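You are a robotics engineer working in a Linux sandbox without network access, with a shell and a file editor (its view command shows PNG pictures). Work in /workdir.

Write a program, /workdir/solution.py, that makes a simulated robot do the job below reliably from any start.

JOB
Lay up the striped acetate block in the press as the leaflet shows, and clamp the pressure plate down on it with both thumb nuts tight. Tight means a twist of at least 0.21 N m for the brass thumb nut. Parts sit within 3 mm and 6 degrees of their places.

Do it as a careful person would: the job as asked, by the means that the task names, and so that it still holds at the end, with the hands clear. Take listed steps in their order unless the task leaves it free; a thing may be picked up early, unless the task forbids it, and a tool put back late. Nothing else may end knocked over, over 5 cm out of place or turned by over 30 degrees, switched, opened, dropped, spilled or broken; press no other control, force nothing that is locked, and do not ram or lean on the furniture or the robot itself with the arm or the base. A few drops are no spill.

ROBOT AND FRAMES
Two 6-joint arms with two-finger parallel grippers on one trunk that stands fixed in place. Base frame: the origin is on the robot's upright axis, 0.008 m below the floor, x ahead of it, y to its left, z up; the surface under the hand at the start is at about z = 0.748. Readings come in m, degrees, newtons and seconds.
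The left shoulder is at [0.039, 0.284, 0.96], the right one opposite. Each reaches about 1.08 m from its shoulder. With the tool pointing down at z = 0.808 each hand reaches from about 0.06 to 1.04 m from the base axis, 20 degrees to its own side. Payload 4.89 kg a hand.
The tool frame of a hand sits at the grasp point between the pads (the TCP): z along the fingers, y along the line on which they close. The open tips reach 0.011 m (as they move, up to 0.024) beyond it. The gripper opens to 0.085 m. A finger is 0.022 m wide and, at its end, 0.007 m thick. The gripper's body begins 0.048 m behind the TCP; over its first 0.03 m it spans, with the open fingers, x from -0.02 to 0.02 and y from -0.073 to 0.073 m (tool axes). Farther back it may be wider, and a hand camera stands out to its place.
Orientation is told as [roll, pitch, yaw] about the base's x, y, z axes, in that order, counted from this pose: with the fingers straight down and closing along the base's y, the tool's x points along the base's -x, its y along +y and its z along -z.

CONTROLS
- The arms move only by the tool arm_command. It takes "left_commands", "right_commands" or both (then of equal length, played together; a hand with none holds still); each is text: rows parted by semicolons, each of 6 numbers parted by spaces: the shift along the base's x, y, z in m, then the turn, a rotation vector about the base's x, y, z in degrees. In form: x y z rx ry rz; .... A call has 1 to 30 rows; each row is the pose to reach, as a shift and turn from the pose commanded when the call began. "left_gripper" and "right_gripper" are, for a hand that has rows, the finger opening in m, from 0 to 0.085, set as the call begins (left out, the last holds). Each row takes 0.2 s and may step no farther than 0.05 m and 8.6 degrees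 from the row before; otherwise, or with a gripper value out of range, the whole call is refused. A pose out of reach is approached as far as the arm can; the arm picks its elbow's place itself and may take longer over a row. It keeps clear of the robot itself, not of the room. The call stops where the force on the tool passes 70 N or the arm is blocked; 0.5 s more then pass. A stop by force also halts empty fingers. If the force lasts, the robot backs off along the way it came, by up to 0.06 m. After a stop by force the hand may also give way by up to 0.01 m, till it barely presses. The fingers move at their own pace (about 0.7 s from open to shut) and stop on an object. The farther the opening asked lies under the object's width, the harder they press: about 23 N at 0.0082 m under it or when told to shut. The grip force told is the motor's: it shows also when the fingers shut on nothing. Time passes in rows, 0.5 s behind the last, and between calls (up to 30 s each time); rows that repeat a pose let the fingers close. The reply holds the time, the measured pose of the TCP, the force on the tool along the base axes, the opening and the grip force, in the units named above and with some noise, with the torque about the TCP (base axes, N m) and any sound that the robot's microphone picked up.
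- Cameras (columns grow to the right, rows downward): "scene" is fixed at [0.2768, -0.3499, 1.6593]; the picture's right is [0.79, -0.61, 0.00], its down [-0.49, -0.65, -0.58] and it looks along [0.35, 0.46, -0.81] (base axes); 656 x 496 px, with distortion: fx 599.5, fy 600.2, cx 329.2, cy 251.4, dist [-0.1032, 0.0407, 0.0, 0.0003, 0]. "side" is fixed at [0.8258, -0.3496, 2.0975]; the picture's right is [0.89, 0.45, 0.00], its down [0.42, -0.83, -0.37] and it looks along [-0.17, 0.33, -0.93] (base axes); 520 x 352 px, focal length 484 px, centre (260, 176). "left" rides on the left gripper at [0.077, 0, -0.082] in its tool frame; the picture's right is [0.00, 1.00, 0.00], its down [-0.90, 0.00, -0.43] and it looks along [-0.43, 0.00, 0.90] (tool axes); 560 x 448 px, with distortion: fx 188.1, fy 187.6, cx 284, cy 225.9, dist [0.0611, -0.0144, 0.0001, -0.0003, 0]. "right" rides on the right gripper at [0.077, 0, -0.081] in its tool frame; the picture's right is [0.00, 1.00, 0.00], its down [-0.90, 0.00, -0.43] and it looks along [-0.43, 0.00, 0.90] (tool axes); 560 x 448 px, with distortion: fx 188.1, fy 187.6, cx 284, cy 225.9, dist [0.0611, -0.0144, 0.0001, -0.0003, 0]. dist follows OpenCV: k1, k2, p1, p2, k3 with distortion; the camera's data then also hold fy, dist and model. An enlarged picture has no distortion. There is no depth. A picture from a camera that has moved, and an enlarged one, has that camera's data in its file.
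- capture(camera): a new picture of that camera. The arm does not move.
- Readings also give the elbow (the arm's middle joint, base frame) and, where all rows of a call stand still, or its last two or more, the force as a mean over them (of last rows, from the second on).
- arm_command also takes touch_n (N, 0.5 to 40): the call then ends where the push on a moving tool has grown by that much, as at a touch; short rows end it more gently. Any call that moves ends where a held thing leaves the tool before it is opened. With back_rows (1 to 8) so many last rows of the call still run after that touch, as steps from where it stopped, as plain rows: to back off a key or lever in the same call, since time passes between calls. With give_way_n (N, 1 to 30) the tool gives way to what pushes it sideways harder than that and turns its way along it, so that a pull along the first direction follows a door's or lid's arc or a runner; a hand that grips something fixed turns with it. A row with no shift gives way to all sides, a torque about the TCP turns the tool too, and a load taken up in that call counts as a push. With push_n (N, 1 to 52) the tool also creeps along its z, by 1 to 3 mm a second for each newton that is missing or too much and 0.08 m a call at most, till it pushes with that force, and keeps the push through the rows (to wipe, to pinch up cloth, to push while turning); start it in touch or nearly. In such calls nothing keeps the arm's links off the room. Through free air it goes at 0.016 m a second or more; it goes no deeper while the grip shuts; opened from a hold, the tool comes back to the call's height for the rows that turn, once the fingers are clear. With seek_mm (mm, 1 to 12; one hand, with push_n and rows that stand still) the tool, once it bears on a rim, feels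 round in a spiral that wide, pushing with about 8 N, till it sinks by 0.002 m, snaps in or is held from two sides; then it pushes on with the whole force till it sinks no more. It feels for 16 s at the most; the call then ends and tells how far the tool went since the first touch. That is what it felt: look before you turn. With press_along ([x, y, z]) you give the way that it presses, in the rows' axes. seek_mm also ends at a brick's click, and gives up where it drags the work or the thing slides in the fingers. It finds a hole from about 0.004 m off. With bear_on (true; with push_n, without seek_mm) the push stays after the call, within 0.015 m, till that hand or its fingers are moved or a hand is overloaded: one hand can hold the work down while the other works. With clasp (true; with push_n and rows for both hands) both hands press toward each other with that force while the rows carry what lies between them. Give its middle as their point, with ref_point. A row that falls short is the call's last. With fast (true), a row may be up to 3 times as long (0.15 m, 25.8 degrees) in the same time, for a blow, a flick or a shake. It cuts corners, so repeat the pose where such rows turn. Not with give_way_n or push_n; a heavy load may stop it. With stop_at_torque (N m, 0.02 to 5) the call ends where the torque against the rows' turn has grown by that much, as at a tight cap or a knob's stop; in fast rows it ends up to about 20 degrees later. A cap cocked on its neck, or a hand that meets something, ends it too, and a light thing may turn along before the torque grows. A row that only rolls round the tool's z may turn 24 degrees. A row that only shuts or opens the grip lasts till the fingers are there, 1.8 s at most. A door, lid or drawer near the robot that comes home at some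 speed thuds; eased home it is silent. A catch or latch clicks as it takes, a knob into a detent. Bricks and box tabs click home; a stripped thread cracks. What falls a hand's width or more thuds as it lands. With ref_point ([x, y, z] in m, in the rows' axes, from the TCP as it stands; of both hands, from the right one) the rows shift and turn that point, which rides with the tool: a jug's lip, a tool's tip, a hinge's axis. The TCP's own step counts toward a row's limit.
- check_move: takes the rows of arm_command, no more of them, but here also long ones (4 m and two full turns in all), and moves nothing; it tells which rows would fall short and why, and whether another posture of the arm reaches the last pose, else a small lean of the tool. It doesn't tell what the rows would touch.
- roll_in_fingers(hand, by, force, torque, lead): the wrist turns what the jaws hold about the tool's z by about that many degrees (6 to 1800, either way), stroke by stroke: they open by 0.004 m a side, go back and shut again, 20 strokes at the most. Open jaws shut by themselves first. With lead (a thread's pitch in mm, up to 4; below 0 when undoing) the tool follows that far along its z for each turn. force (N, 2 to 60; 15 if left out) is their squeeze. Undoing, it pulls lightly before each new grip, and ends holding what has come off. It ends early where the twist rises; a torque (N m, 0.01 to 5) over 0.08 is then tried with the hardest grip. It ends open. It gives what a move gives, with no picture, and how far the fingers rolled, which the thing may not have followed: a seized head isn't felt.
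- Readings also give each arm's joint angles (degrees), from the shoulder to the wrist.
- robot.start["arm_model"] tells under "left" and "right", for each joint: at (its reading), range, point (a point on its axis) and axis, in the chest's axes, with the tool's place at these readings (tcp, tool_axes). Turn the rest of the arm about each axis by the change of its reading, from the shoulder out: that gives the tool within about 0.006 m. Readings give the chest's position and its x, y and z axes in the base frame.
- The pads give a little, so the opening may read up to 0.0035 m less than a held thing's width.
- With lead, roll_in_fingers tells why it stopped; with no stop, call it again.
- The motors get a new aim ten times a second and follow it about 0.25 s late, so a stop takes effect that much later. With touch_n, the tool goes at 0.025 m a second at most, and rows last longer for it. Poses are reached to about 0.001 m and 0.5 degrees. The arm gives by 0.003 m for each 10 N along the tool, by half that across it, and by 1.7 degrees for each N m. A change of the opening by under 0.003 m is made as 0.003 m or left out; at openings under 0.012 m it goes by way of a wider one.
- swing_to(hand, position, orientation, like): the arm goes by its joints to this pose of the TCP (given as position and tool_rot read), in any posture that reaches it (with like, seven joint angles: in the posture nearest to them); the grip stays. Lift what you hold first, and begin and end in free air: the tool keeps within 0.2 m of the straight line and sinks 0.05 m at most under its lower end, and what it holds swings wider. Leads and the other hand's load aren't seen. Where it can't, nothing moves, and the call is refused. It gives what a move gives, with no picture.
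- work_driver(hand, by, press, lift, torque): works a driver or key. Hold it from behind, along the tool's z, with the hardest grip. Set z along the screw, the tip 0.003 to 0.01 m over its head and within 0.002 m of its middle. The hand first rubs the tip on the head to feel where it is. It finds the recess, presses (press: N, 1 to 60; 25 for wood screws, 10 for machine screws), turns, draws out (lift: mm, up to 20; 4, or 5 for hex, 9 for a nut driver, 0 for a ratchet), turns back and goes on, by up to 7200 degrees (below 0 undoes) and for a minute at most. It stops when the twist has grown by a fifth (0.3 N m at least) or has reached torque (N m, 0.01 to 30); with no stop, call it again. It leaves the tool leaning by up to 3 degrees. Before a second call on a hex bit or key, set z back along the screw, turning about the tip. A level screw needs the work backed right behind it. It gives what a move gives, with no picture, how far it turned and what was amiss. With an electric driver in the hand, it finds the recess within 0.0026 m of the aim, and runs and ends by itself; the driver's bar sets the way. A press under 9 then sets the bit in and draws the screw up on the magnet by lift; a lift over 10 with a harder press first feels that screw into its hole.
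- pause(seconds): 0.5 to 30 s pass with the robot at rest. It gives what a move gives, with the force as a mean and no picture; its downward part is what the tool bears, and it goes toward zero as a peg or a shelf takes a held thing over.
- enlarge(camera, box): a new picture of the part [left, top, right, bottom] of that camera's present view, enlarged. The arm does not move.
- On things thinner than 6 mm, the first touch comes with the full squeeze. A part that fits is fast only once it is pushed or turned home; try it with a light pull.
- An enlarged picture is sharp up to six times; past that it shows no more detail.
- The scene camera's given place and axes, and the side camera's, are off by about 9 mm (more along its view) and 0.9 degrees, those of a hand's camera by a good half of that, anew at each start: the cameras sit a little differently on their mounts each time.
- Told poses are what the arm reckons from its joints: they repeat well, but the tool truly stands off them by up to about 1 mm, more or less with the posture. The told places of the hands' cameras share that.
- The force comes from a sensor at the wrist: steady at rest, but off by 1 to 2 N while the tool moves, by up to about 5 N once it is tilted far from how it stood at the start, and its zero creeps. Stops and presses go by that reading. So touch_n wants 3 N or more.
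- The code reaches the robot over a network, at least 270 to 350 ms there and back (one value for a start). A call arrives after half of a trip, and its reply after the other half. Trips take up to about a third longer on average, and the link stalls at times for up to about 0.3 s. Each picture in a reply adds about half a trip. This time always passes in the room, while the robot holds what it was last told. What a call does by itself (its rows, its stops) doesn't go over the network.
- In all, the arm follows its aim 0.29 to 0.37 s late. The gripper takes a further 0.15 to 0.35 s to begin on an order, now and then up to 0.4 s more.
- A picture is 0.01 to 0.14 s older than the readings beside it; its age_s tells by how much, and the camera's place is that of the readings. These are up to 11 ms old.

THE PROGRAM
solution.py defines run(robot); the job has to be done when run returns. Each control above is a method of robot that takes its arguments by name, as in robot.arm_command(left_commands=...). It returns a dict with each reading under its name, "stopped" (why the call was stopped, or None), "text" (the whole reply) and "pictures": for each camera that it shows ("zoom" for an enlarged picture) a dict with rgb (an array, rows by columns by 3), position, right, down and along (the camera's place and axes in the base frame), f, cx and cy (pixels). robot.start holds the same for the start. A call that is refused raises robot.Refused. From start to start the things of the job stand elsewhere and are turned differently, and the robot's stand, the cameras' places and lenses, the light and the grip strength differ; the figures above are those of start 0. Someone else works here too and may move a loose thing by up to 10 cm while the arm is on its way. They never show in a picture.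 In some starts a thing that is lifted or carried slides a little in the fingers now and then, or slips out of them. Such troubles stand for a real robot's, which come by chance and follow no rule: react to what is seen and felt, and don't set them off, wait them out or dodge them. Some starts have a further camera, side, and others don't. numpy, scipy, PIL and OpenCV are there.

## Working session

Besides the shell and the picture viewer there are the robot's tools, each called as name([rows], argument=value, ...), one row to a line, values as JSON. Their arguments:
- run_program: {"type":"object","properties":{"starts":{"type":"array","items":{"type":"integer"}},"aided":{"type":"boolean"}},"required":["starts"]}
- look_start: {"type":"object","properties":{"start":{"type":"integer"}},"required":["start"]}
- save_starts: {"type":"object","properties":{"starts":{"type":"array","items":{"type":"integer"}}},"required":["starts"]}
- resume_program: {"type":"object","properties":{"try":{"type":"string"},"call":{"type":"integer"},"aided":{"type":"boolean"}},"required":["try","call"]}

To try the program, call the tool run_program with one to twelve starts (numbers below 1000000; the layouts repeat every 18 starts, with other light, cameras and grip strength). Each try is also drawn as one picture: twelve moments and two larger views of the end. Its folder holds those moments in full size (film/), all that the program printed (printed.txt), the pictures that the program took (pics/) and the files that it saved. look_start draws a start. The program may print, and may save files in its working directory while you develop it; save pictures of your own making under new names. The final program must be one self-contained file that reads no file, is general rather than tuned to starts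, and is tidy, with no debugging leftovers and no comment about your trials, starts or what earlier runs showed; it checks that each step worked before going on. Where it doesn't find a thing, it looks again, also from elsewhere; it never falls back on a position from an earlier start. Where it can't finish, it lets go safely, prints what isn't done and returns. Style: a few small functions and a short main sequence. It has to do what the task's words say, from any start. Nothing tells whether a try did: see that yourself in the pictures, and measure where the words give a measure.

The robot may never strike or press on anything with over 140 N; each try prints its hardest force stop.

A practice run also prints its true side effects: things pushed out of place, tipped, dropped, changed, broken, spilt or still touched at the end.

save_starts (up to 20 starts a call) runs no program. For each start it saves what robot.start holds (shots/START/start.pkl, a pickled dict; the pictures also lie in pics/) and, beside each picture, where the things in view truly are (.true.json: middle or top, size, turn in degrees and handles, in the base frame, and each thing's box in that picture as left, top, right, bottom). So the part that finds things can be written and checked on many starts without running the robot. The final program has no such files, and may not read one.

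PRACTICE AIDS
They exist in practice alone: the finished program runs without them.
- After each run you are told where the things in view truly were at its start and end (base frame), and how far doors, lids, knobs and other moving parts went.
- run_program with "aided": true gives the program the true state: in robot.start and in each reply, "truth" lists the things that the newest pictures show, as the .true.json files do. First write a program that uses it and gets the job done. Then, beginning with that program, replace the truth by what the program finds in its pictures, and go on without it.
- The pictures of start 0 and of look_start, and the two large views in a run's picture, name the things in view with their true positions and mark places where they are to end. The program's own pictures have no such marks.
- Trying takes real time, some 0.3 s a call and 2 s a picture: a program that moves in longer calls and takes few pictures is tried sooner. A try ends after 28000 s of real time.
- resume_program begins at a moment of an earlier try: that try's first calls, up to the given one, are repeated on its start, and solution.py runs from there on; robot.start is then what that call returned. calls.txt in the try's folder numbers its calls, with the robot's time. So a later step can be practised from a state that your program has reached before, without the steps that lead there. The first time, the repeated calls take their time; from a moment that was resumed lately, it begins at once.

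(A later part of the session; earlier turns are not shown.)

```bash
cd /workdir && wc -l src/*.py && cat src/a_geo.py src/b_shapes.py src/c_find.py
```

```text
  188 src/a_geo.py
   58 src/b_shapes.py
  118 src/c_find.py
  105 src/d_arm.py
  314 src/e_job.py
  783 total
"""Lays up the striped acetate block in the press and clamps it. Lengths are in mm, angles in degrees."""
import itertools
from collections import namedtuple

import cv2
import numpy as np
from scipy.ndimage import distance_transform_edt, gaussian_filter1d, maximum_filter
from scipy.optimize import linear_sum_assignment
from scipy.spatial.transform import Rotation

X, Y, Z = AXES = np.eye(3)
STRIPES = 'black cream brown orange teal red yellow red teal orange brown cream black'.split()
# Width of each bar, and the hue, saturation and value of its top.
BARS = {'black': (14, (20, 0.18, 0.22)), 'cream': (10, (50, 0.13, 0.96)), 'brown': (14, (22, 0.68, 0.46)),
        'orange': (12, (28, 0.76, 0.93)), 'teal': (11, (178, 0.7, 0.64)), 'red': (12, (0, 0.78, 0.84)),
        'yellow': (16, (56, 0.59, 0.94))}
PLATE, NUT, POCKET, STUDS, CHAMFER = (224, 40, 8), (30, 30, 15), 164, (100, -100), 0.9
NUT_SEAT, LEAD, TORQUE = 33.5, 1.25, 0.28

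Sighting = namedtuple('Sighting', 'pose size kind score colour')


def frame(position=(0, 0, 0), yaw=0, pitch=0, roll=0):
    pose = np.eye(4)
    pose[:3, :3] = Rotation.from_euler('xyz', [roll, pitch, yaw], degrees=True).as_matrix()
    pose[:3, 3] = position
    return pose


def to_world(pose, points):
    return np.asarray(points) @ pose[:3, :3].T + pose[:3, 3]


def to_local(pose, points):
    return (points - pose[:3, 3]) @ pose[:3, :3]


def yaw_of(pose):
    return np.degrees(np.arctan2(-pose[0, 1], pose[1, 1]))


def wrap(angle, period=180):
    return (angle + period / 2) % period - period / 2


def norm(vectors):
    return np.linalg.norm(vectors, axis=-1)


def tip_depth(gap):
    """How far the fingertips reach beyond the TCP at this opening."""
    return np.sqrt(57.15 ** 2 - (gap / 2 - 5.7) ** 2) - 32.6


def box_edges(size, centre=(0, 0, 0), step=3):
    """Samples along a box's edges: point, tangent, and the normals of the two faces that meet there."""
    size, rows = np.array(size, float), []
    for axis, s, t in itertools.product(range(3), (-1, 1), (-1, 1)):
        a, b, c = np.roll(AXES, -axis, axis=0)
        for u in np.linspace(-1, 1, int(np.clip(size[axis] / step, 5, 24)) + 2)[1:-1]:
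            rows.append((centre + (u * a + s * b + t * c) * size / 2, a, s * b, t * c))
    return np.array(rows)


def ring_edges(radius, centre, face=None, count=16):
    """Samples along a level circle: the rim of a cylinder's given face, or else a mark seen all round."""
    spokes = [np.cos(a) * X + np.sin(a) * Y for a in np.arange(count) * 2 * np.pi / count]
    return np.array([(centre + radius * n, np.cross(Z, n), *((Z, -Z) if face is None else (n, face))) for n in spokes])


def hidden(eye, points, boxes):
    """Which points have one of the boxes (pose, size) between them and the eye."""
    result = np.zeros(len(points), bool)
    for pose, size in boxes:
        start = to_local(pose, eye)
        half = np.array(size) / 2
        cuts = (np.array([-half, half])[:, None] - start) / (to_local(pose, points) - start + 1e-9)
        enter, leave = cuts.min(0).max(1), cuts.max(0).min(1)
        result |= (enter < leave) & (enter < 1) & (leave > 0)
    return result


def hand_boxes(hand, gap):
    """The gripper's body, fingers and links, a little oversize."""
    tip, boxes = -tip_depth(gap), [(hand @ frame((0, 0, 80)), (62, 90, 64))]
    for side in (-1, 1):
        for out, up, size in ((3.8, 19, (23, 8.6, 39)), (9, 34, (17, 14, 40)), (22, 60, (34, 44, 44))):
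            boxes.append((hand @ frame((0, side * (gap / 2 + out), tip + up)), size))
    return boxes


class View:
    """A pinhole picture with its camera's pose and the boxes that stand in its way."""

    def __init__(self, picture, mount, blockers):
        self.rgb = picture['rgb'].astype(np.float32)
        told = frame(np.array(picture['position']) * 1000)
        told[:3, :3] = np.transpose([picture[axis] for axis in ('right', 'down', 'along')])
        self.camera, self.blockers = told @ mount, blockers
        self.eye, self.f = self.camera[:3, 3], picture['f']
        self.centre = np.array([picture['cx'], picture['cy']]) - 0.5

    def project(self, points):
        local = to_local(self.camera, points)
        return local[..., :2] / np.maximum(local[..., 2:], 1) * self.f + self.centre

    def colours(self, points):
        return cv2.remap(self.rgb, self.project(points).astype(np.float32), None, cv2.INTER_LINEAR,
                         borderMode=cv2.BORDER_REPLICATE)

    def shows(self, points, blockers=()):
        pixels = self.project(points)
        inside = ((pixels > 4) & (pixels < np.array(self.rgb.shape[1::-1]) - 5)).all(1)
        return inside & ~hidden(self.eye, points, [*self.blockers, *blockers])


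def outline(view, edges, pose, blockers):
    """The visible silhouette: its points, tangents and outward directions across the line of sight."""
    points, tangents, first, second = (edges @ pose[:3, :3].T).swapaxes(0, 1)
    points = points + pose[:3, 3]
    sight = points - view.eye
    across = np.cross(tangents, sight)
    across /= norm(across)[:, None] * np.where((across * (first + second)).sum(1) < 0, -1, 1)[:, None]
    keep = ((first * sight).sum(1) * (second * sight).sum(1) < 0) & view.shows(points, blockers)
    bevel = CHAMFER * np.minimum((across * first).sum(1), (across * second).sum(1)).clip(0)
    return (points - across * bevel[:, None])[keep], tangents[keep], across[keep]


def edge_profiles(views, edges, pose, blockers, spread, steps):
    """Edge strength in steps across the silhouette, and by how many steps each pose change moves it."""
    strengths, levers = [np.zeros((0, 2 * steps + 1))], [np.zeros((0, 6))]
    for view in views:
        points, tangents, across = outline(view, edges, pose, blockers)
        if len(points):
            local = across @ pose[:3, :3]
            lever = np.c_[local, np.radians(np.cross(to_local(pose, points), local))]
            pixel = 1 / norm(view.project(points + across) - view.project(points))[:, None]
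            step = np.maximum(pixel / 2, norm(lever * spread)[:, None] / 12).clip(0.16)
            line = points[:, None] + np.arange(-steps, steps + 1)[:, None] * (across * step)[:, None]
            colours = np.mean([view.colours(line + (k * pixel * tangents)[:, None]) for k in range(-2, 3)], axis=0)
            strengths.append(2 * norm(gaussian_filter1d(colours, 1.6, axis=1, order=1, mode='nearest')))
            levers.append(lever / step)
    return np.concatenate(strengths), np.concatenate(levers)


def nudged(pose, change):
    return pose @ frame(change[:3], *change[:2:-1])


TRIALS = np.random.default_rng(0).normal(size=(4000, 6)) * np.linspace(0, 2, 4000)[:, None] ** 0.25


def fit(views, edges, start, spread, blockers=()):
    """Lays a shape on the pictures' edges, as far from start as spread (mm, degrees; its own axes) allows.

    Returns its pose and the share of its outline that lies on an edge."""
    spread = np.array(spread, float) + 1e-6
    strength, lever = edge_profiles(views, edges, start, blockers, spread, 40)
    if len(lever) < 12:
        return start, 0
    merit, change = gaussian_filter1d(np.sqrt(strength), 1.5, axis=1), np.zeros(6)
    for trials in (TRIALS * spread, TRIALS[::4] * spread / 3):
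        moves = ((change + trials) @ lever.T + 40.5).astype(int).clip(0, 80)
        change = change + trials[merit[np.arange(len(lever)), moves].mean(1).argmax()]
    for coarse, steps in ((0.8, 8), (0.3, 8), (0, 8), (0, 7)):
        strength, lever = edge_profiles(views, edges, nudged(start, change), blockers, spread * coarse, steps)
        if len(lever) < 12:
            return start, 0
        peak = strength[:, 1:-1].argmax(1) + 1
        before, top, after = (strength[np.arange(len(peak)), peak + k] for k in (-1, 0, 1))
        offset = peak - steps + ((after - before) / (2 * (2 * top - before - after).clip(1e-6))).clip(-1, 1)
        wanted = offset + lever @ change
        for scale in np.linspace(4, 2, 4):
            weight = (top / 8).clip(0, 1) ** 2 / (1 + ((wanted - lever @ change) / scale) ** 2) ** 2 / 9
            change = np.linalg.solve(lever.T * weight @ lever + np.diag(spread ** -2), lever.T * weight @ wanted)
    return nudged(start, change), np.mean((abs(wanted - lever @ change) < 2.5) * np.interp(top, (4, 10), (0, 1)))


def corners_of(pose, size):
    return to_world(pose, np.array(list(itertools.product((-0.5, 0.5), repeat=3))) * size)


def best_of(fits):
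    return max(fits, key=lambda result: result[1])


def above(pose, height):
    return frame(height * Z) @ pose


def pad_edges(gap):
    """The lines that the hand's camera sees on the two finger pads."""
    lines = np.array([[(-10, 2, 2), (-10, 5, 2)], [(-6, 0, 0), (6, 0, 0)], [(11, 0, 6), (11, 0, 34)],
                      [(-11, 6.5, 5), (-11, 6.5, 34)], [(-11, 1.5, 6), (-11, 1.5, 34)], [(-11, 2.5, 37.5), (-11, 5.5, 37.5)]])
    return np.array([((point + (0, gap / 2, -tip_depth(gap))) * (1, side, 1), (b - a) / norm(b - a), Z, -Z)
                     for side in (-1, 1) for a, b in lines for point in np.linspace(a, b, 10)])


def press_edges():
    """The press's upper edges, about the middle of the pocket's floor."""
    pocket = box_edges((164, 51, 6.7), (0, 0, 3.35))
    pocket[:, 2:, :2] *= -1
    edges = np.concatenate([box_edges((226, 80, 14), (0, 0, -7)), box_edges((176, 63, 6.7), (0, 0, 3.35)), pocket,
                            *(ring_edges(3, (x, 0, 40), count=8) for x in STUDS)])
    return edges[edges[:, 0, 2] > -1]


def part_edges(kind, size):
    if kind == 'nut':
        return np.concatenate([ring_edges(15, 7.5 * Z, Z, 32), ring_edges(15, -3.5 * Z, -Z, 32), ring_edges(4.5, 7.5 * Z)])
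    if kind == 'plate':
        return np.concatenate([box_edges((222.6, 38.6, 8)), *(ring_edges(5.3, (x, 0, 4)) for x in STUDS)])
    return box_edges(size)


class Part:
    """A bar, the plate or a nut: its place in the press, and where it was last seen."""

    def __init__(self, name, size, place, colour=None):
        self.name, self.kind, self.size = name, name.split()[-1], np.array(size, float)
        self.place, self.colour, self.seen, self.arm = frame(place), colour, None, None

    def note(self, pose, flat=False):
        self.seen = Sighting(pose, self.size[::-1] if flat else self.size, self.kind, 1, self.colour)

    def mismatch(self, sighting):
        """How badly a sighting suits this part."""
        if sighting.kind != self.kind:
            return 1e3
        misses = [max(0.85 - sighting.score, 0) / 0.11]
        if self.kind == 'bar':
            hue, saturation, value = np.transpose([self.colour, sighting.colour])
            misses += [wrap(np.ptp(hue), 360) * min(saturation) ** 2 / 3, np.ptp(saturation) / 0.12,
                       np.ptp(np.log(value + 0.1)) / 0.17, (min(sighting.size) - self.size[0]) / 1.5]
        return norm(misses) ** 2


def parts_list():
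    """The parts in the leaflet's order, the bars from the far end of the pocket to the near one."""
    parts, end = [], POCKET / 2
    for name in STRIPES:
        width, colour = BARS[name]
        parts.append(Part(name + ' bar', (width, 50, 18), (end - width / 2, 0, 9), colour))
        end -= width
    parts[-1].place[0, 3] -= (end + POCKET / 2) / 2
    return [*parts, Part('pressure plate', PLATE, (0, 0, 22)), *(Part('thumb nut', NUT, (x, 0, 41.5)) for x in STUDS)]


class Scan:
    """Pictures of one patch of the table from several sides, searched for shapes."""

    def __init__(self, views, centre, half=240):
        self.views, self.centre, self.half, self.layers = views, centre, half, {}

    def grid(self, z, pixel):
        steps = np.arange(-self.half, self.half, pixel)
        return np.stack(np.meshgrid(steps + self.centre[0], steps + self.centre[1], z, indexing='ij'), -1)[:, :, 0]

    def layer(self, z, pixel):
        """The edges that would lie at height z, as one map for each of 36 directions away from the cameras."""
        if (z, pixel) not in self.layers:
            grid, total, seen = self.grid(z, pixel), 0, 0
            kernel = np.cos(np.radians(np.arange(360) - np.arange(0, 360, 10)[:, None], dtype='f')).clip(0) ** 9
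            for view in self.views:
                shown = view.shows(grid[::4, ::4].reshape(-1, 3)).reshape(len(grid) // 4, -1).repeat(4, 0).repeat(4, 1)
                gx, gy = np.gradient(cv2.GaussianBlur(view.colours(grid), (0, 0), 0.8), axis=(0, 1))
                xx, xy, yy = (gx * gx).sum(2), (gx * gy).sum(2), (gy * gy).sum(2)
                strength, sight = np.sqrt(xx + yy), grid - view.eye
                away = np.degrees(np.arctan2(sight[..., 1], sight[..., 0]))
                angle = away + wrap(np.degrees(np.arctan2(2 * xy, xx - yy)) / 2 - away)
                weight = np.sqrt((strength - 0.7).clip(0) / (maximum_filter(strength, 5) + 2))
                total, seen = total + kernel[:, angle.astype(int)] * (weight * shown), seen + shown
            self.layers[z, pixel] = np.pad((100 * total / seen.clip(2)).astype(np.uint8), ((0, 0), (64, 64), (64, 64)))
        return self.layers[z, pixel]

    def scores(self, edges, z, pixel, yaws):
        """For each place, how well the shape's level edges are seen on all four sides, and at which yaw."""
        n = int(2 * self.half / pixel)
        best, best_yaw = np.zeros((2, n, n), np.float32)
        edges = edges[abs(edges[:, 2:, 2].sum(1)) == 1]
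        outward = edges[:, 2:].sum(1)
        angles = np.degrees(np.arctan2(outward[:, 1], outward[:, 0]))
        sides = np.rint(angles / 90).astype(int) % 4
        layers = [self.layer(round(z + height), pixel) for height in edges[:, 0, 2]]
        for yaw in yaws:
            ways = np.rint((angles + yaw + 180 * (outward[:, 2] < 0)) / 10).astype(int) % 36
            shifts = np.rint(to_world(frame(yaw=yaw), edges[:, 0]) / pixel).astype(int) + 64
            sums = np.zeros((4, n, n), np.uint16)
            for layer, way, side, (i, j, _) in zip(layers, ways, sides, shifts):
                sums[side] += layer[way, i:i + n, j:j + n]
            means = sums / (50 * np.bincount(sides)[:, None, None].astype('f'))
            score = (means.mean(0) + means.min(0)) / 2
            best_yaw[score > best] = yaw
            best = np.maximum(best, score)
        return best, best_yaw

    def find(self, edges, heights, pixel, yaws, least):
        """The (score, pose) of each place where the shape may be, the best first."""
        found = []
        for z in heights:
            score, yaw = self.scores(edges, z, pixel, yaws)
            peaks = (score == maximum_filter(score, 9)) & (score > least)
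            found += zip(score[peaks], map(frame, self.grid(z, pixel)[peaks], yaw[peaks]))
        return sorted(found, key=lambda item: -item[0])

    def sightings(self, feet, fixed):
        """The parts that stand at these heights over the table, on edges that nothing else accounts for."""
        shapes = [('nut', NUT, 1, [0], 0.5), ('plate', PLATE, 2, range(-90, 90, 2), 0.5)]
        shapes += [('bar', size, 1, range(-90, 90, 5), 0.36) for w in (10, 12, 14, 16) for size in ((w, 50, 18), (18, 50, w))]
        guesses, found = [], []
        for kind, size, *search in shapes:
            heights = self.centre[2] + size[2] / 2 + np.union1d(feet, [15] * (kind == 'plate'))
            guesses += [Sighting(pose, np.array(size, float), kind, score - 0.06 * lies_flat(size), None)
                        for score, pose in self.find(part_edges(kind, size), heights, *search)]
        for guess in sorted(guesses, key=lambda guess: -guess.score):
            if not any(overlap(guess, other) for other in fixed + found):
                taken = [(other[0], np.add(other[1], (3, 3, 0))) for other in fixed + found]
                stouter = guess.size + 2 * (guess.size == min(guess.size)) * (guess.kind == 'bar' and min(guess.size) < 16)
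                pose, share, size = max(((*fit(self.views, part_edges(guess.kind, size), guess.pose, (1, 1, 2, 0, 0, 2), taken), size)
                                         for size in (guess.size, stouter)), key=lambda result: result[1])
                if share > 0.55:
                    found.append(Sighting(pose, size, guess.kind, (guess.score + share) / 2, top_colour(self.views, pose, size)))
        return found

    def free_spot(self):
        """The place near the centre with the most bare table around it, and how much that is."""
        grid, seen, busy = self.grid(self.centre[2], 4), 0, 0
        for view in self.views:
            shown = view.shows(grid.reshape(-1, 3)).reshape(grid.shape[:2])
            slope = np.hypot(*np.gradient(cv2.GaussianBlur(view.colours(grid), (0, 0), 0.8), axis=(0, 1)))
            seen, busy = seen + shown, busy + (shown & (norm(slope) > 10))
        room = distance_transform_edt(np.pad((seen > 0) & (2 * busy <= seen), 1), 4)[1:-1, 1:-1]
        best = np.argmax(room.clip(0, 130) - norm(grid - self.centre) / 3)
        return grid.reshape(-1, 3)[best], room.flat[best]


def top_colour(views, pose, size):
    """Hue, saturation and value of a box's top, from the picture in which it glares least."""
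    top = to_world(pose, np.array([[(x, y, 0.5) for x in (-0.2, 0, 0.2) for y in np.linspace(-0.4, 0.4, 15)]]) * size)
    rgb = min((np.median(view.colours(top)[0], axis=0) for view in views), key=min)
    return cv2.cvtColor(rgb[None, None] / 255, cv2.COLOR_RGB2HSV)[0, 0]


def lies_flat(size):
    return size[0] == 18


def overlap(a, b):
    """Whether two boxes (pose, size) cut well into each other."""
    return any((abs(to_local(one[0], to_world(other[0], CORE * other[1]))) < np.divide(one[1], 2)).all(1).any()
               for one, other in ((a, b), (b, a)))


CORE = np.array(list(itertools.product(np.linspace(-0.25, 0.25, 5), np.linspace(-0.42, 0.42, 9), (-0.25, 0.25))))


def identify(parts, sightings):
    """Shares the sightings out among the parts; none goes to a part if it suits another kind much better."""
    least = np.array([min(part.mismatch(sighting) for part in parts_list()) for sighting in sightings])
    costs = np.array([[part.mismatch(sighting) for sighting in sightings] for part in parts])
    costs = np.c_[np.where(costs < least + 4, costs, 1e3), np.full((len(parts), len(parts)), 25)]
    for part, column in zip(parts, linear_sum_assignment(costs)[1]):
        if column < len(sightings):
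            part.note(sightings[column].pose, lies_flat(sightings[column].size))
```

```bash
cd /workdir && cat src/d_arm.py src/e_job.py
```

```text
class Trouble(Exception):
    """A step did not work out."""


def angles_of(pose):
    return Rotation.from_matrix(pose[:3, :3]).as_euler('xyz', degrees=True)


class Arm:
    """One arm. Its hand frame has z up and y along the jaws; the camera rides on the -x side."""

    def __init__(self, robot, name):
        self.robot, self.name = robot, name
        self.side = 1 if name == 'left' else -1
        self.pivot = (np.add(robot.start['arm_model'][name]['point'][0], robot.start['chest position'])) * 1000
        self.mount, self.park = np.eye(4), frame((330, 430 if name == 'left' else -290, 1180))
        self.read(robot.start)
        self.lens = robot.start['pictures'][name]
        self.camera = np.linalg.inv(self.hand) @ View(self.lens, self.mount, []).camera

    def read(self, reply):
        self.hand = frame(np.array(reply[self.name + '_position']) * 1000, *reply[self.name + '_tool_rot'][::-1])
        self.gap = reply[self.name + '_finger_gap'] * 1000
        self.holds = reply[self.name + '_gripper_force'] > 5
        return reply['stopped']

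    def send(self, rows, **options):
        options[self.name + '_commands'] = ';'.join(' '.join(f'{value:.5f}' for value in row) for row in rows)
        try:
            return self.read(self.robot.arm_command(**options))
        except self.robot.Refused as refusal:
            raise Trouble(f'a move was refused ({refusal})') from None

    def move(self, *poses, step=45, **options):
        """Goes through the poses in straight lines; returns why it was stopped, if it was."""
        corners = [np.r_[pose[:3, 3], angles_of(pose)] for pose in (self.hand, *poses)]
        path = [nudged(np.eye(4), point) for a, b in zip(corners, corners[1:])
                for point in np.linspace(a, b, int(max(norm((b - a)[:3]) / step, norm((b - a)[3:]) / 8)) + 2)[1:]]
        for first in range(0, len(path), 30):
            stopped = self.send([np.r_[(pose - self.hand)[:3, 3] / 1000,
                                       Rotation.from_matrix(pose[:3, :3] @ self.hand[:3, :3].T).as_rotvec(degrees=True)]
                                 for pose in path[first:first + 30]], **options)
            if stopped:
                return stopped

    def go(self, *poses):
        poses = [self.within_reach(pose, 2) for pose in poses]
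        stopped = self.move(*poses)
        if stopped or norm((self.hand - poses[-1])[:3, 3]) > 8:
            raise Trouble(f'the {self.name} arm did not arrive ({stopped or "out of reach"})')

    def feel(self, pose, step=2, force=5):
        """Creeps toward the pose until it touches; returns how far it stayed short."""
        self.move(pose, step=step, touch_n=force)
        return norm((self.hand - pose)[:3, 3])

    def twist(self, yaw, step=23, wait=0, **options):
        """Turns about the upright to this yaw, after so many rows at rest; returns whether the torque stopped it."""
        by = yaw - yaw_of(self.hand)
        turns = np.r_[np.zeros(wait), np.linspace(0, by, int(abs(by) / step) + 2)[1:]]
        return 'torque' in (self.send([(0, 0, 0, 0, 0, turn) for turn in turns], **options) or '')

    def grip(self, gap):
        self.send([np.zeros(6)], **{self.name + '_gripper': np.clip(gap, 0, 85) / 1000})

    def look(self, points):
        """An enlarged picture, taken at rest, that takes in the points."""
        self.read(self.robot.pause(seconds=0.5))
        local = to_local(self.hand @ self.camera @ self.mount, points)
        flat = (local[:, :2] / local[:, 2:].clip(1)).clip(-1.4, 1.4)
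        square, (k1, k2) = norm(flat)[:, None] ** 2, self.lens['dist'][:2]
        pixels = flat * (1 + k1 * square + k2 * square ** 2) * self.lens['f'] + (self.lens['cx'], self.lens['cy'])
        whole = np.array(self.lens['rgb'].shape[1::-1])
        half = whole / 2 * np.clip(max(np.ptp(pixels, axis=0) / whole), 0.2, 1)
        middle = np.clip((pixels.min(0) + pixels.max(0)) / 2, half, whole - half)
        reply = self.robot.enlarge(camera=self.name, box=[int(v) for v in np.r_[middle - half, middle + half]])
        return View(reply['pictures']['zoom'], self.mount, hand_boxes(self.hand, self.gap))

    def calibrate(self):
        """Finds how the camera sits on its mount from where it sees the finger pads."""
        self.grip(50)
        for pitch in (0, -20, -40):
            self.go(self.park @ frame(pitch=pitch))
            view = self.look(corners_of(self.hand, (36, 84, 48)))
            view.blockers = []
            to_camera = np.linalg.inv(view.camera) @ self.hand
            edges = pad_edges(self.gap) @ to_camera[:3, :3].T
            edges[:, 0] += to_camera[:3, 3]
            seen, share = best_of(fit([view], edges, view.camera @ frame(depth * Z), (5, 5, 4, 0.35, 0.35, 0.35))
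                                  for depth in range(-24, 25, 8))
            if share > 0.7:
                self.mount = np.linalg.inv(seen) @ view.camera
                return
        raise Trouble(f'the {self.name} camera does not show the fingers clearly')

    def spare_reach(self, hand):
        """How much farther out the arm could stretch from this pose."""
        wrist = to_world(hand, 242 * Z) - self.pivot
        return np.sqrt(max(826 ** 2 - wrist[2] ** 2, 0)) + 100 - norm(wrist[:2])

    def within_reach(self, hand, spare):
        outward = (hand[:3, 3] - self.pivot) * (1, 1, 0)
        return frame(outward / norm(outward) * min(self.spare_reach(hand) - spare, 0)) @ hand


Grip = namedtuple('Grip', 'turn lean hold width opening')


def grips(seen):
    """Ways to take a part: turned so that the jaws close along its y, hold is the hand's pose on it."""
    turns = range(0, 360, {'bar': 90, 'plate': 180, 'nut': 30}[seen.kind])
    for turn, lean, spare in itertools.product(turns, (0, -20, 20), (8, 5) if seen.kind == 'bar' else (12, 6)):
        crosswise = turn % 180 > 0
        if crosswise or lean < 0 or not lies_flat(seen.size):
            width = seen.size[1 - crosswise]
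            tips = -3 * Z if seen.kind != 'bar' else (not crosswise) * (seen.size[0] / 2 - 12.5) * X
            yield Grip(turn, lean, frame(tips, pitch=lean) @ frame(tip_depth(width) * Z), width, width + spare)


def clearance(hand, gap, boxes):
    """The least distance from the hand and its camera to the boxes."""
    own = [*hand_boxes(hand, gap), (hand @ frame((-77, 0, 85)), (45, 45, 45))]
    points = np.concatenate([to_world(pose, RIMS * size) for pose, size in own])
    return min((abs(to_local(box[0], points)) - np.divide(box[1], 2)).max(1).min() for box in boxes)


RIMS = box_edges((1, 1, 1))[:, 0]
TILTS = sorted(itertools.product(range(-30, 31, 15), range(-21, 22, 7)), key=norm)
HOVER = 35


class Job:
    """What is known of the work place, and the steps done on it."""

    def __init__(self, robot):
        self.arms = [Arm(robot, 'left'), Arm(robot, 'right')]
        self.arm, self.todo, self.done = self.arms[0], parts_list(), []
        self.press = self.spot = self.clue = None
        self.table, self.missed = 748, []

    def fixed(self):
        """Boxes for the press and what is in it."""
        boxes = [(frame(-7 * Z), (225, 79, 13.5)), *((frame((x, 0, 20)), (7, 7, 39)) for x in STUDS)]
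        for side in (-1, 1):
            boxes += [(frame((85 * side, 0, 3)), (5, 62, 6)), (frame((0, 28.5 * side, 3)), (175, 5, 6))]
        return [(self.press @ pose, size) for pose, size in boxes + [(part.place, part.size - 1) for part in self.done]]

    def travel(self, arm, goal):
        """Parks the other arm, then goes up, across well in front of the leaflet, and down to the goal."""
        if arm is not self.arm:
            self.travel(self.arm, self.arm.park)
            self.arm = arm
        start, end = (above(pose, max(self.table + 105 - pose[2, 3], 0)) for pose in (arm.hand, goal))
        detour = [frame(-70 * X) @ pose for pose in (start, end) if pose[2, 3] < self.table + 200]
        arm.go(start, *(detour if abs(end - start)[1, 3] > 100 else ()), end, goal)

    def nearest_arm(self, pose, enough=1000):
        return max([self.arm, *self.arms], key=lambda arm: min(arm.spare_reach(pose), enough))

    def scan(self, centre, radius=210):
        """Pictures of the table around the centre from three sides."""
        centre, views = np.r_[centre[:2], self.table], []
        arm = self.nearest_arm(frame(centre))
        for ahead, inward, pitch in ((-170, 0, -18), (40, 30, 0), (-70, 210, -10)):
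            x, y, z = centre + (ahead, -inward * arm.side, 280)
            y = y if x > 600 else max(y, -40) if arm.side > 0 else min(y, 180)
            attempt(self.travel, arm, arm.within_reach(frame((max(x, 330), y, z), 0, pitch), 25))
            if arm.gap < 80:
                arm.grip(85)
            views.append(arm.look(ring_edges(radius, centre)[:, 0]))
        return Scan(views, centre)

    def find_press(self):
        for centre in ((760, 90), (600, 10), (760, -200), (760, 350)):
            scan = self.scan(centre, 240)
            for _, guess in scan.find(press_edges(), self.table + np.arange(-15, 30, 6.7), 2, range(-90, 90, 2), 0.45)[:3]:
                press, share = fit(scan.views, press_edges(), guess, (3, 3, 4, 0, 0, 1.5))
                if share > 0.6:
                    self.press, self.clue, self.table = press, press, press[2, 3] - 14
                    return
        raise Trouble('the press is not to be seen')

    def find_spot(self):
        self.spot, room = self.scan((max(self.press[0, 3] - 240, 440), 70)).free_spot()
        if room < 50:
            raise Trouble('there is no bare table to set parts down on')

    def survey(self, centres, feet):
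        """Looks around the centres for the parts whose place is not known."""
        found = []
        for centre in centres:
            found += self.scan(centre).sightings(feet, self.fixed() + self.loose() + found)
        found = [seen for seen in found if sum(overlap(seen, miss) for miss in self.missed) < 3]
        identify([part for part in self.todo if not part.seen], found)

    def loose(self):
        return [part.seen[:2] for part in self.todo if part.seen]

    def beside_press(self):
        return [self.press[:3, 3] + (15, 260 * arm.side, 0) for arm in self.arms]

    def search(self, part):
        """Looks for a missing part, first where it was lost, also on top of other things."""
        around = [self.press[:3, 3], *self.beside_press()]
        for centre in (self.clue[:3, 3], *around, *(centre - 220 * X for centre in around)):
            self.survey([centre], range(0, 40, 5))
            if part.seen:
                return
        raise Trouble(f'the {part.name} is not to be seen')

    def inspect(self, part, spread, least, tilts=((0, 0),)):
        """The exact pose of a part under the hand, levelled."""
        seen = part.seen
        view = self.arm.look(corners_of(seen.pose, seen.size + (24, 24, 6)))
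        others = [box for box in self.fixed() + self.loose() if not overlap(box, seen)]
        for tilt in tilts:
            pose, share = fit([view], part_edges(seen.kind, seen.size), seen.pose @ frame(0, 0, *tilt),
                              np.array([1, 1, 1, 2 * any(tilt), 3 * any(tilt), 1]) * spread, others)
            if share > (0.78 if any(tilt) else least):
                return frame(pose[:3, 3], yaw_of(pose))
        raise Trouble(f'the {part.name} is not where it should be')

    def choose(self, part):
        """The best arm and grip for a part, and whether that takes it straight to its place."""
        seen, options = part.seen, []
        others = self.fixed() + [other.seen for other in self.todo[1:] if other.seen]
        for grip in grips(seen):
            hand = seen.pose @ frame(yaw=grip.turn) @ grip.hold
            goal = above(self.press @ part.place @ grip.hold, HOVER)
            crosswise = part.kind == 'bar' and grip.turn % 180 > 0
            cost = (10 * max(1.5 - clearance(hand, grip.opening, others), 0) + abs(grip.lean) / 5 + grip.width - grip.opening
                    + abs(yaw_of(hand)) / 30 + 5 * max(abs(yaw_of(hand)) - 115, 0) + 12 * crosswise)
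            for arm in self.arms:
                direct = not (crosswise or grip.lean) and (arm.spare_reach(goal) > 10 or arm is self.nearest_arm(goal))
                spare = arm.spare_reach(above(hand, 50))
                options.append((cost + 12 * (not direct) + 5 * max(10 - spare, 0) - spare / 200, arm, grip, direct))
        return min(options, key=lambda option: option[0])[1:]

    def pick(self, part, arm, grip):
        hold = frame(yaw=grip.turn) @ grip.hold
        self.travel(arm, above(part.seen.pose @ hold, 50))
        arm.grip(grip.opening)
        hand = self.inspect(part, 1.6, 0.6, TILTS) @ hold
        arm.go(above(hand, 16))
        if arm.feel(hand, step=3) > 3.5:
            raise Trouble(f'something is in the way at the {part.name}')
        arm.grip(grip.width - 12)
        if abs(arm.gap - grip.width) > 4:
            raise Trouble(f'the fingers missed the {part.name}')

    def release(self):
        arm = self.arm
        arm.grip(arm.gap + 7)
        arm.go(above(arm.hand, 12), above(arm.hand, 50))

    def put_down(self):
        """Lowers whatever the hand holds until it rests, and lets go."""
        if self.arm.holds:
            self.arm.feel(above(self.arm.hand, self.table - self.arm.hand[2, 3]))
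        self.release()

    def set_aside(self, part, arm, grip):
        """Sets the part on bare table, a flat bar on its edge, for a better grip or the other arm."""
        flat = lies_flat(part.seen.size)
        roll = flat and grip.turn % 180 == 0
        rest = frame(self.spot + (part.size if roll else part.seen.size)[2] / 2 * Z, 90 * arm.side)
        self.travel(arm, above(rest @ frame(pitch=75 * roll) @ grip.hold, 16))
        self.put_down()
        part.note(rest @ frame(yaw=-grip.turn), flat and not roll)

    def refit_press(self, part, arm, grip):
        view, edges = arm.look(corners_of(self.press, (240, 90, 10))), press_edges()
        held = (arm.hand @ np.linalg.inv(grip.hold), part.size + 2)
        edges = edges[view.shows(to_world(self.press, edges[:, 0]), [*self.fixed(), held])]
        press, share = fit([view], edges, self.press, (1.2, 1.2, 1.2, 0, 0, 0.3))
        if share < 0.4:
            raise Trouble('the press is not where it was')
        self.press = press

    def refit_hold(self, part, arm, grip):
        """The hand's pose on the part as it sits in the fingers now."""
        held = arm.hand @ np.linalg.inv(grip.hold)
        view = arm.look(corners_of(held, part.size + 12))
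        view.blockers = view.blockers * (part.kind != 'bar')
        # Between the pads a bar's end bevels look as dark as the pads.
        edges = part_edges(part.kind, part.size - CHAMFER * Y)
        held, share = fit([view], edges, held, (1.5, 0.3, 2, 0, 1.5 if part.kind == 'plate' else 0.5, 0.3))
        if share < 0.4 or not arm.holds:
            raise Trouble(f'the {part.name} has slipped in the fingers')
        return np.linalg.inv(held) @ arm.hand

    def insert(self, part, arm, grip):
        """Lowers the part into its place, feeling for it; a bar is then slid up to the one before."""
        slides = len(self.done) < len(STRIPES) - 1
        self.travel(arm, above(self.press @ part.place @ grip.hold, HOVER))
        self.refit_press(part, arm, grip)
        for x, y in ((0, 0), (0, 0), (0, 1), (0, -1), (-1.5, 0), (1.5, 0)):
            hand = self.press @ part.place @ frame((x - 3 * slides, y, 0)) @ self.refit_hold(part, arm, grip)
            arm.go(above(hand, HOVER - 7))
            if arm.feel(hand) < (10 if part.kind == 'plate' else 3.5):
                break
            arm.go(above(arm.hand, 8), above(hand, HOVER))
        else:
            raise Trouble(f'the {part.name} does not go into its place')
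        if slides:
            arm.feel(frame(5 * self.press[:3, 0]) @ arm.hand, step=1, force=4)
        self.release()
        part.arm = arm
        self.check(part)

    def check(self, part):
        part.note(self.press @ part.place)
        self.travel(part.arm, above(part.seen.pose, 70))
        self.inspect(part, 0.8, 0.35)

    def review(self):
        """When a part will not go in: finds the press anew, and takes back the last bar if it has been upset."""
        attempt(self.find_press)
        if 0 < len(self.done) <= len(STRIPES):
            last = self.done.pop()
            self.todo.insert(0, last)
            last.seen = None
            self.survey([self.press[:3, 3]], [14])
            if not last.seen or norm((last.seen.pose - self.press @ last.place)[:3, 3]) < 4:
                self.done.append(self.todo.pop(0))

    def bring(self, part):
        """Takes a part to its place, or else aside for a new grip; one that is lost is looked for."""
        if not part.seen:
            self.search(part)
        arm, grip, direct = self.choose(part)
        if attempt(self.pick, part, arm, grip):
            if direct and attempt(self.insert, part, arm, grip):
                self.done.append(self.todo.pop(0))
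                return
            if arm.holds and attempt(self.set_aside, part, arm, grip):
                if direct:
                    self.review()
                return
        self.missed.append(part.seen)
        part.seen, self.clue = None, arm.hand
        attempt(self.put_down)

    def assemble(self):
        for _ in range(60):
            self.bring(self.todo[0])
            if not self.todo:
                return
        raise Trouble(f'the {self.todo[0].name} could not be put in its place')

    def meet_nut(self, nut, yaw, gap, height):
        """Brings the fingertips, this far apart, down to a height over the nut's middle."""
        arm, hand = nut.arm, frame(nut.seen.pose[:3, 3] + (tip_depth(gap) + height) * Z, yaw)
        self.travel(arm, above(frame(hand[:3, 3], yaw_of(arm.hand)), 30))
        if abs(arm.gap - gap) > 3:
            arm.grip(gap)
        arm.twist(yaw)
        arm.go(above(hand, 14))
        if arm.feel(hand, step=4) > 4:
            raise Trouble('something is in the way at a thumb nut')
        return arm

    def turn_nut(self, nut, stroke, squeeze, step, torque):
        """One stroke with the nut between the fingers; returns whether its twist rose to the torque."""
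        arm = self.meet_nut(nut, stroke / 2, 40, -3)
        arm.grip(NUT[0] - squeeze)
        stopped = arm.twist(-stroke / 2, step, stop_at_torque=torque)
        nut.place[2, 3] = max(nut.place[2, 3] - LEAD * (stroke / 2 - yaw_of(arm.hand)) / 360, NUT_SEAT)
        nut.note(self.press @ nut.place)
        arm.grip(40)
        return stopped

    def thumb_nut(self, nut):
        """Twists a nut with the fingertips pressed on it, which slips less than a grip; returns whether it was tight."""
        arm = self.meet_nut(nut, 15, 15, NUT[2] / 2)
        tight = arm.twist(-15, 2, wait=6, push_n=46, stop_at_torque=TORQUE) and yaw_of(arm.hand) > 7
        arm.move(above(arm.hand, 30), step=10)
        return tight

    def clamp(self):
        """Works the nuts by turns, so that the plate stays level: runs them down, then twists until neither yields."""
        nuts = self.done[-2:]
        if not any(all([self.turn_nut(nut, 230, 5, 23, 0.1) for nut in nuts]) for _ in range(16)):
            raise Trouble('a thumb nut turns without going down')
        for nut in nuts:
            self.turn_nut(nut, 56, 30, 2, TORQUE)
        if not any(all([self.thumb_nut(nut) for nut in nuts]) and turn for turn in range(8)):
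            raise Trouble('a thumb nut does not get tight')
        for nut in nuts:
            nut.place[2, 3] = NUT_SEAT
            self.check(nut)


def attempt(step, *arguments):
    try:
        step(*arguments)
    except Trouble as trouble:
        print(f'Mishap: {trouble}.')
        return False
    return True


def run(robot):
    job = Job(robot)
    try:
        for arm in job.arms[::-1]:
            arm.calibrate()
        job.find_press()
        job.find_spot()
        job.survey(job.beside_press(), (0, 5))
        job.assemble()
        job.clamp()
        print('The block is laid up and clamped.')
    except Trouble as trouble:
        print(f'Stopped, as {trouble}. Not done:', *(f'{part.name},' for part in job.todo), 'clamping.')
        attempt(job.put_down)
    attempt(job.travel, job.arm, job.arm.park)
```

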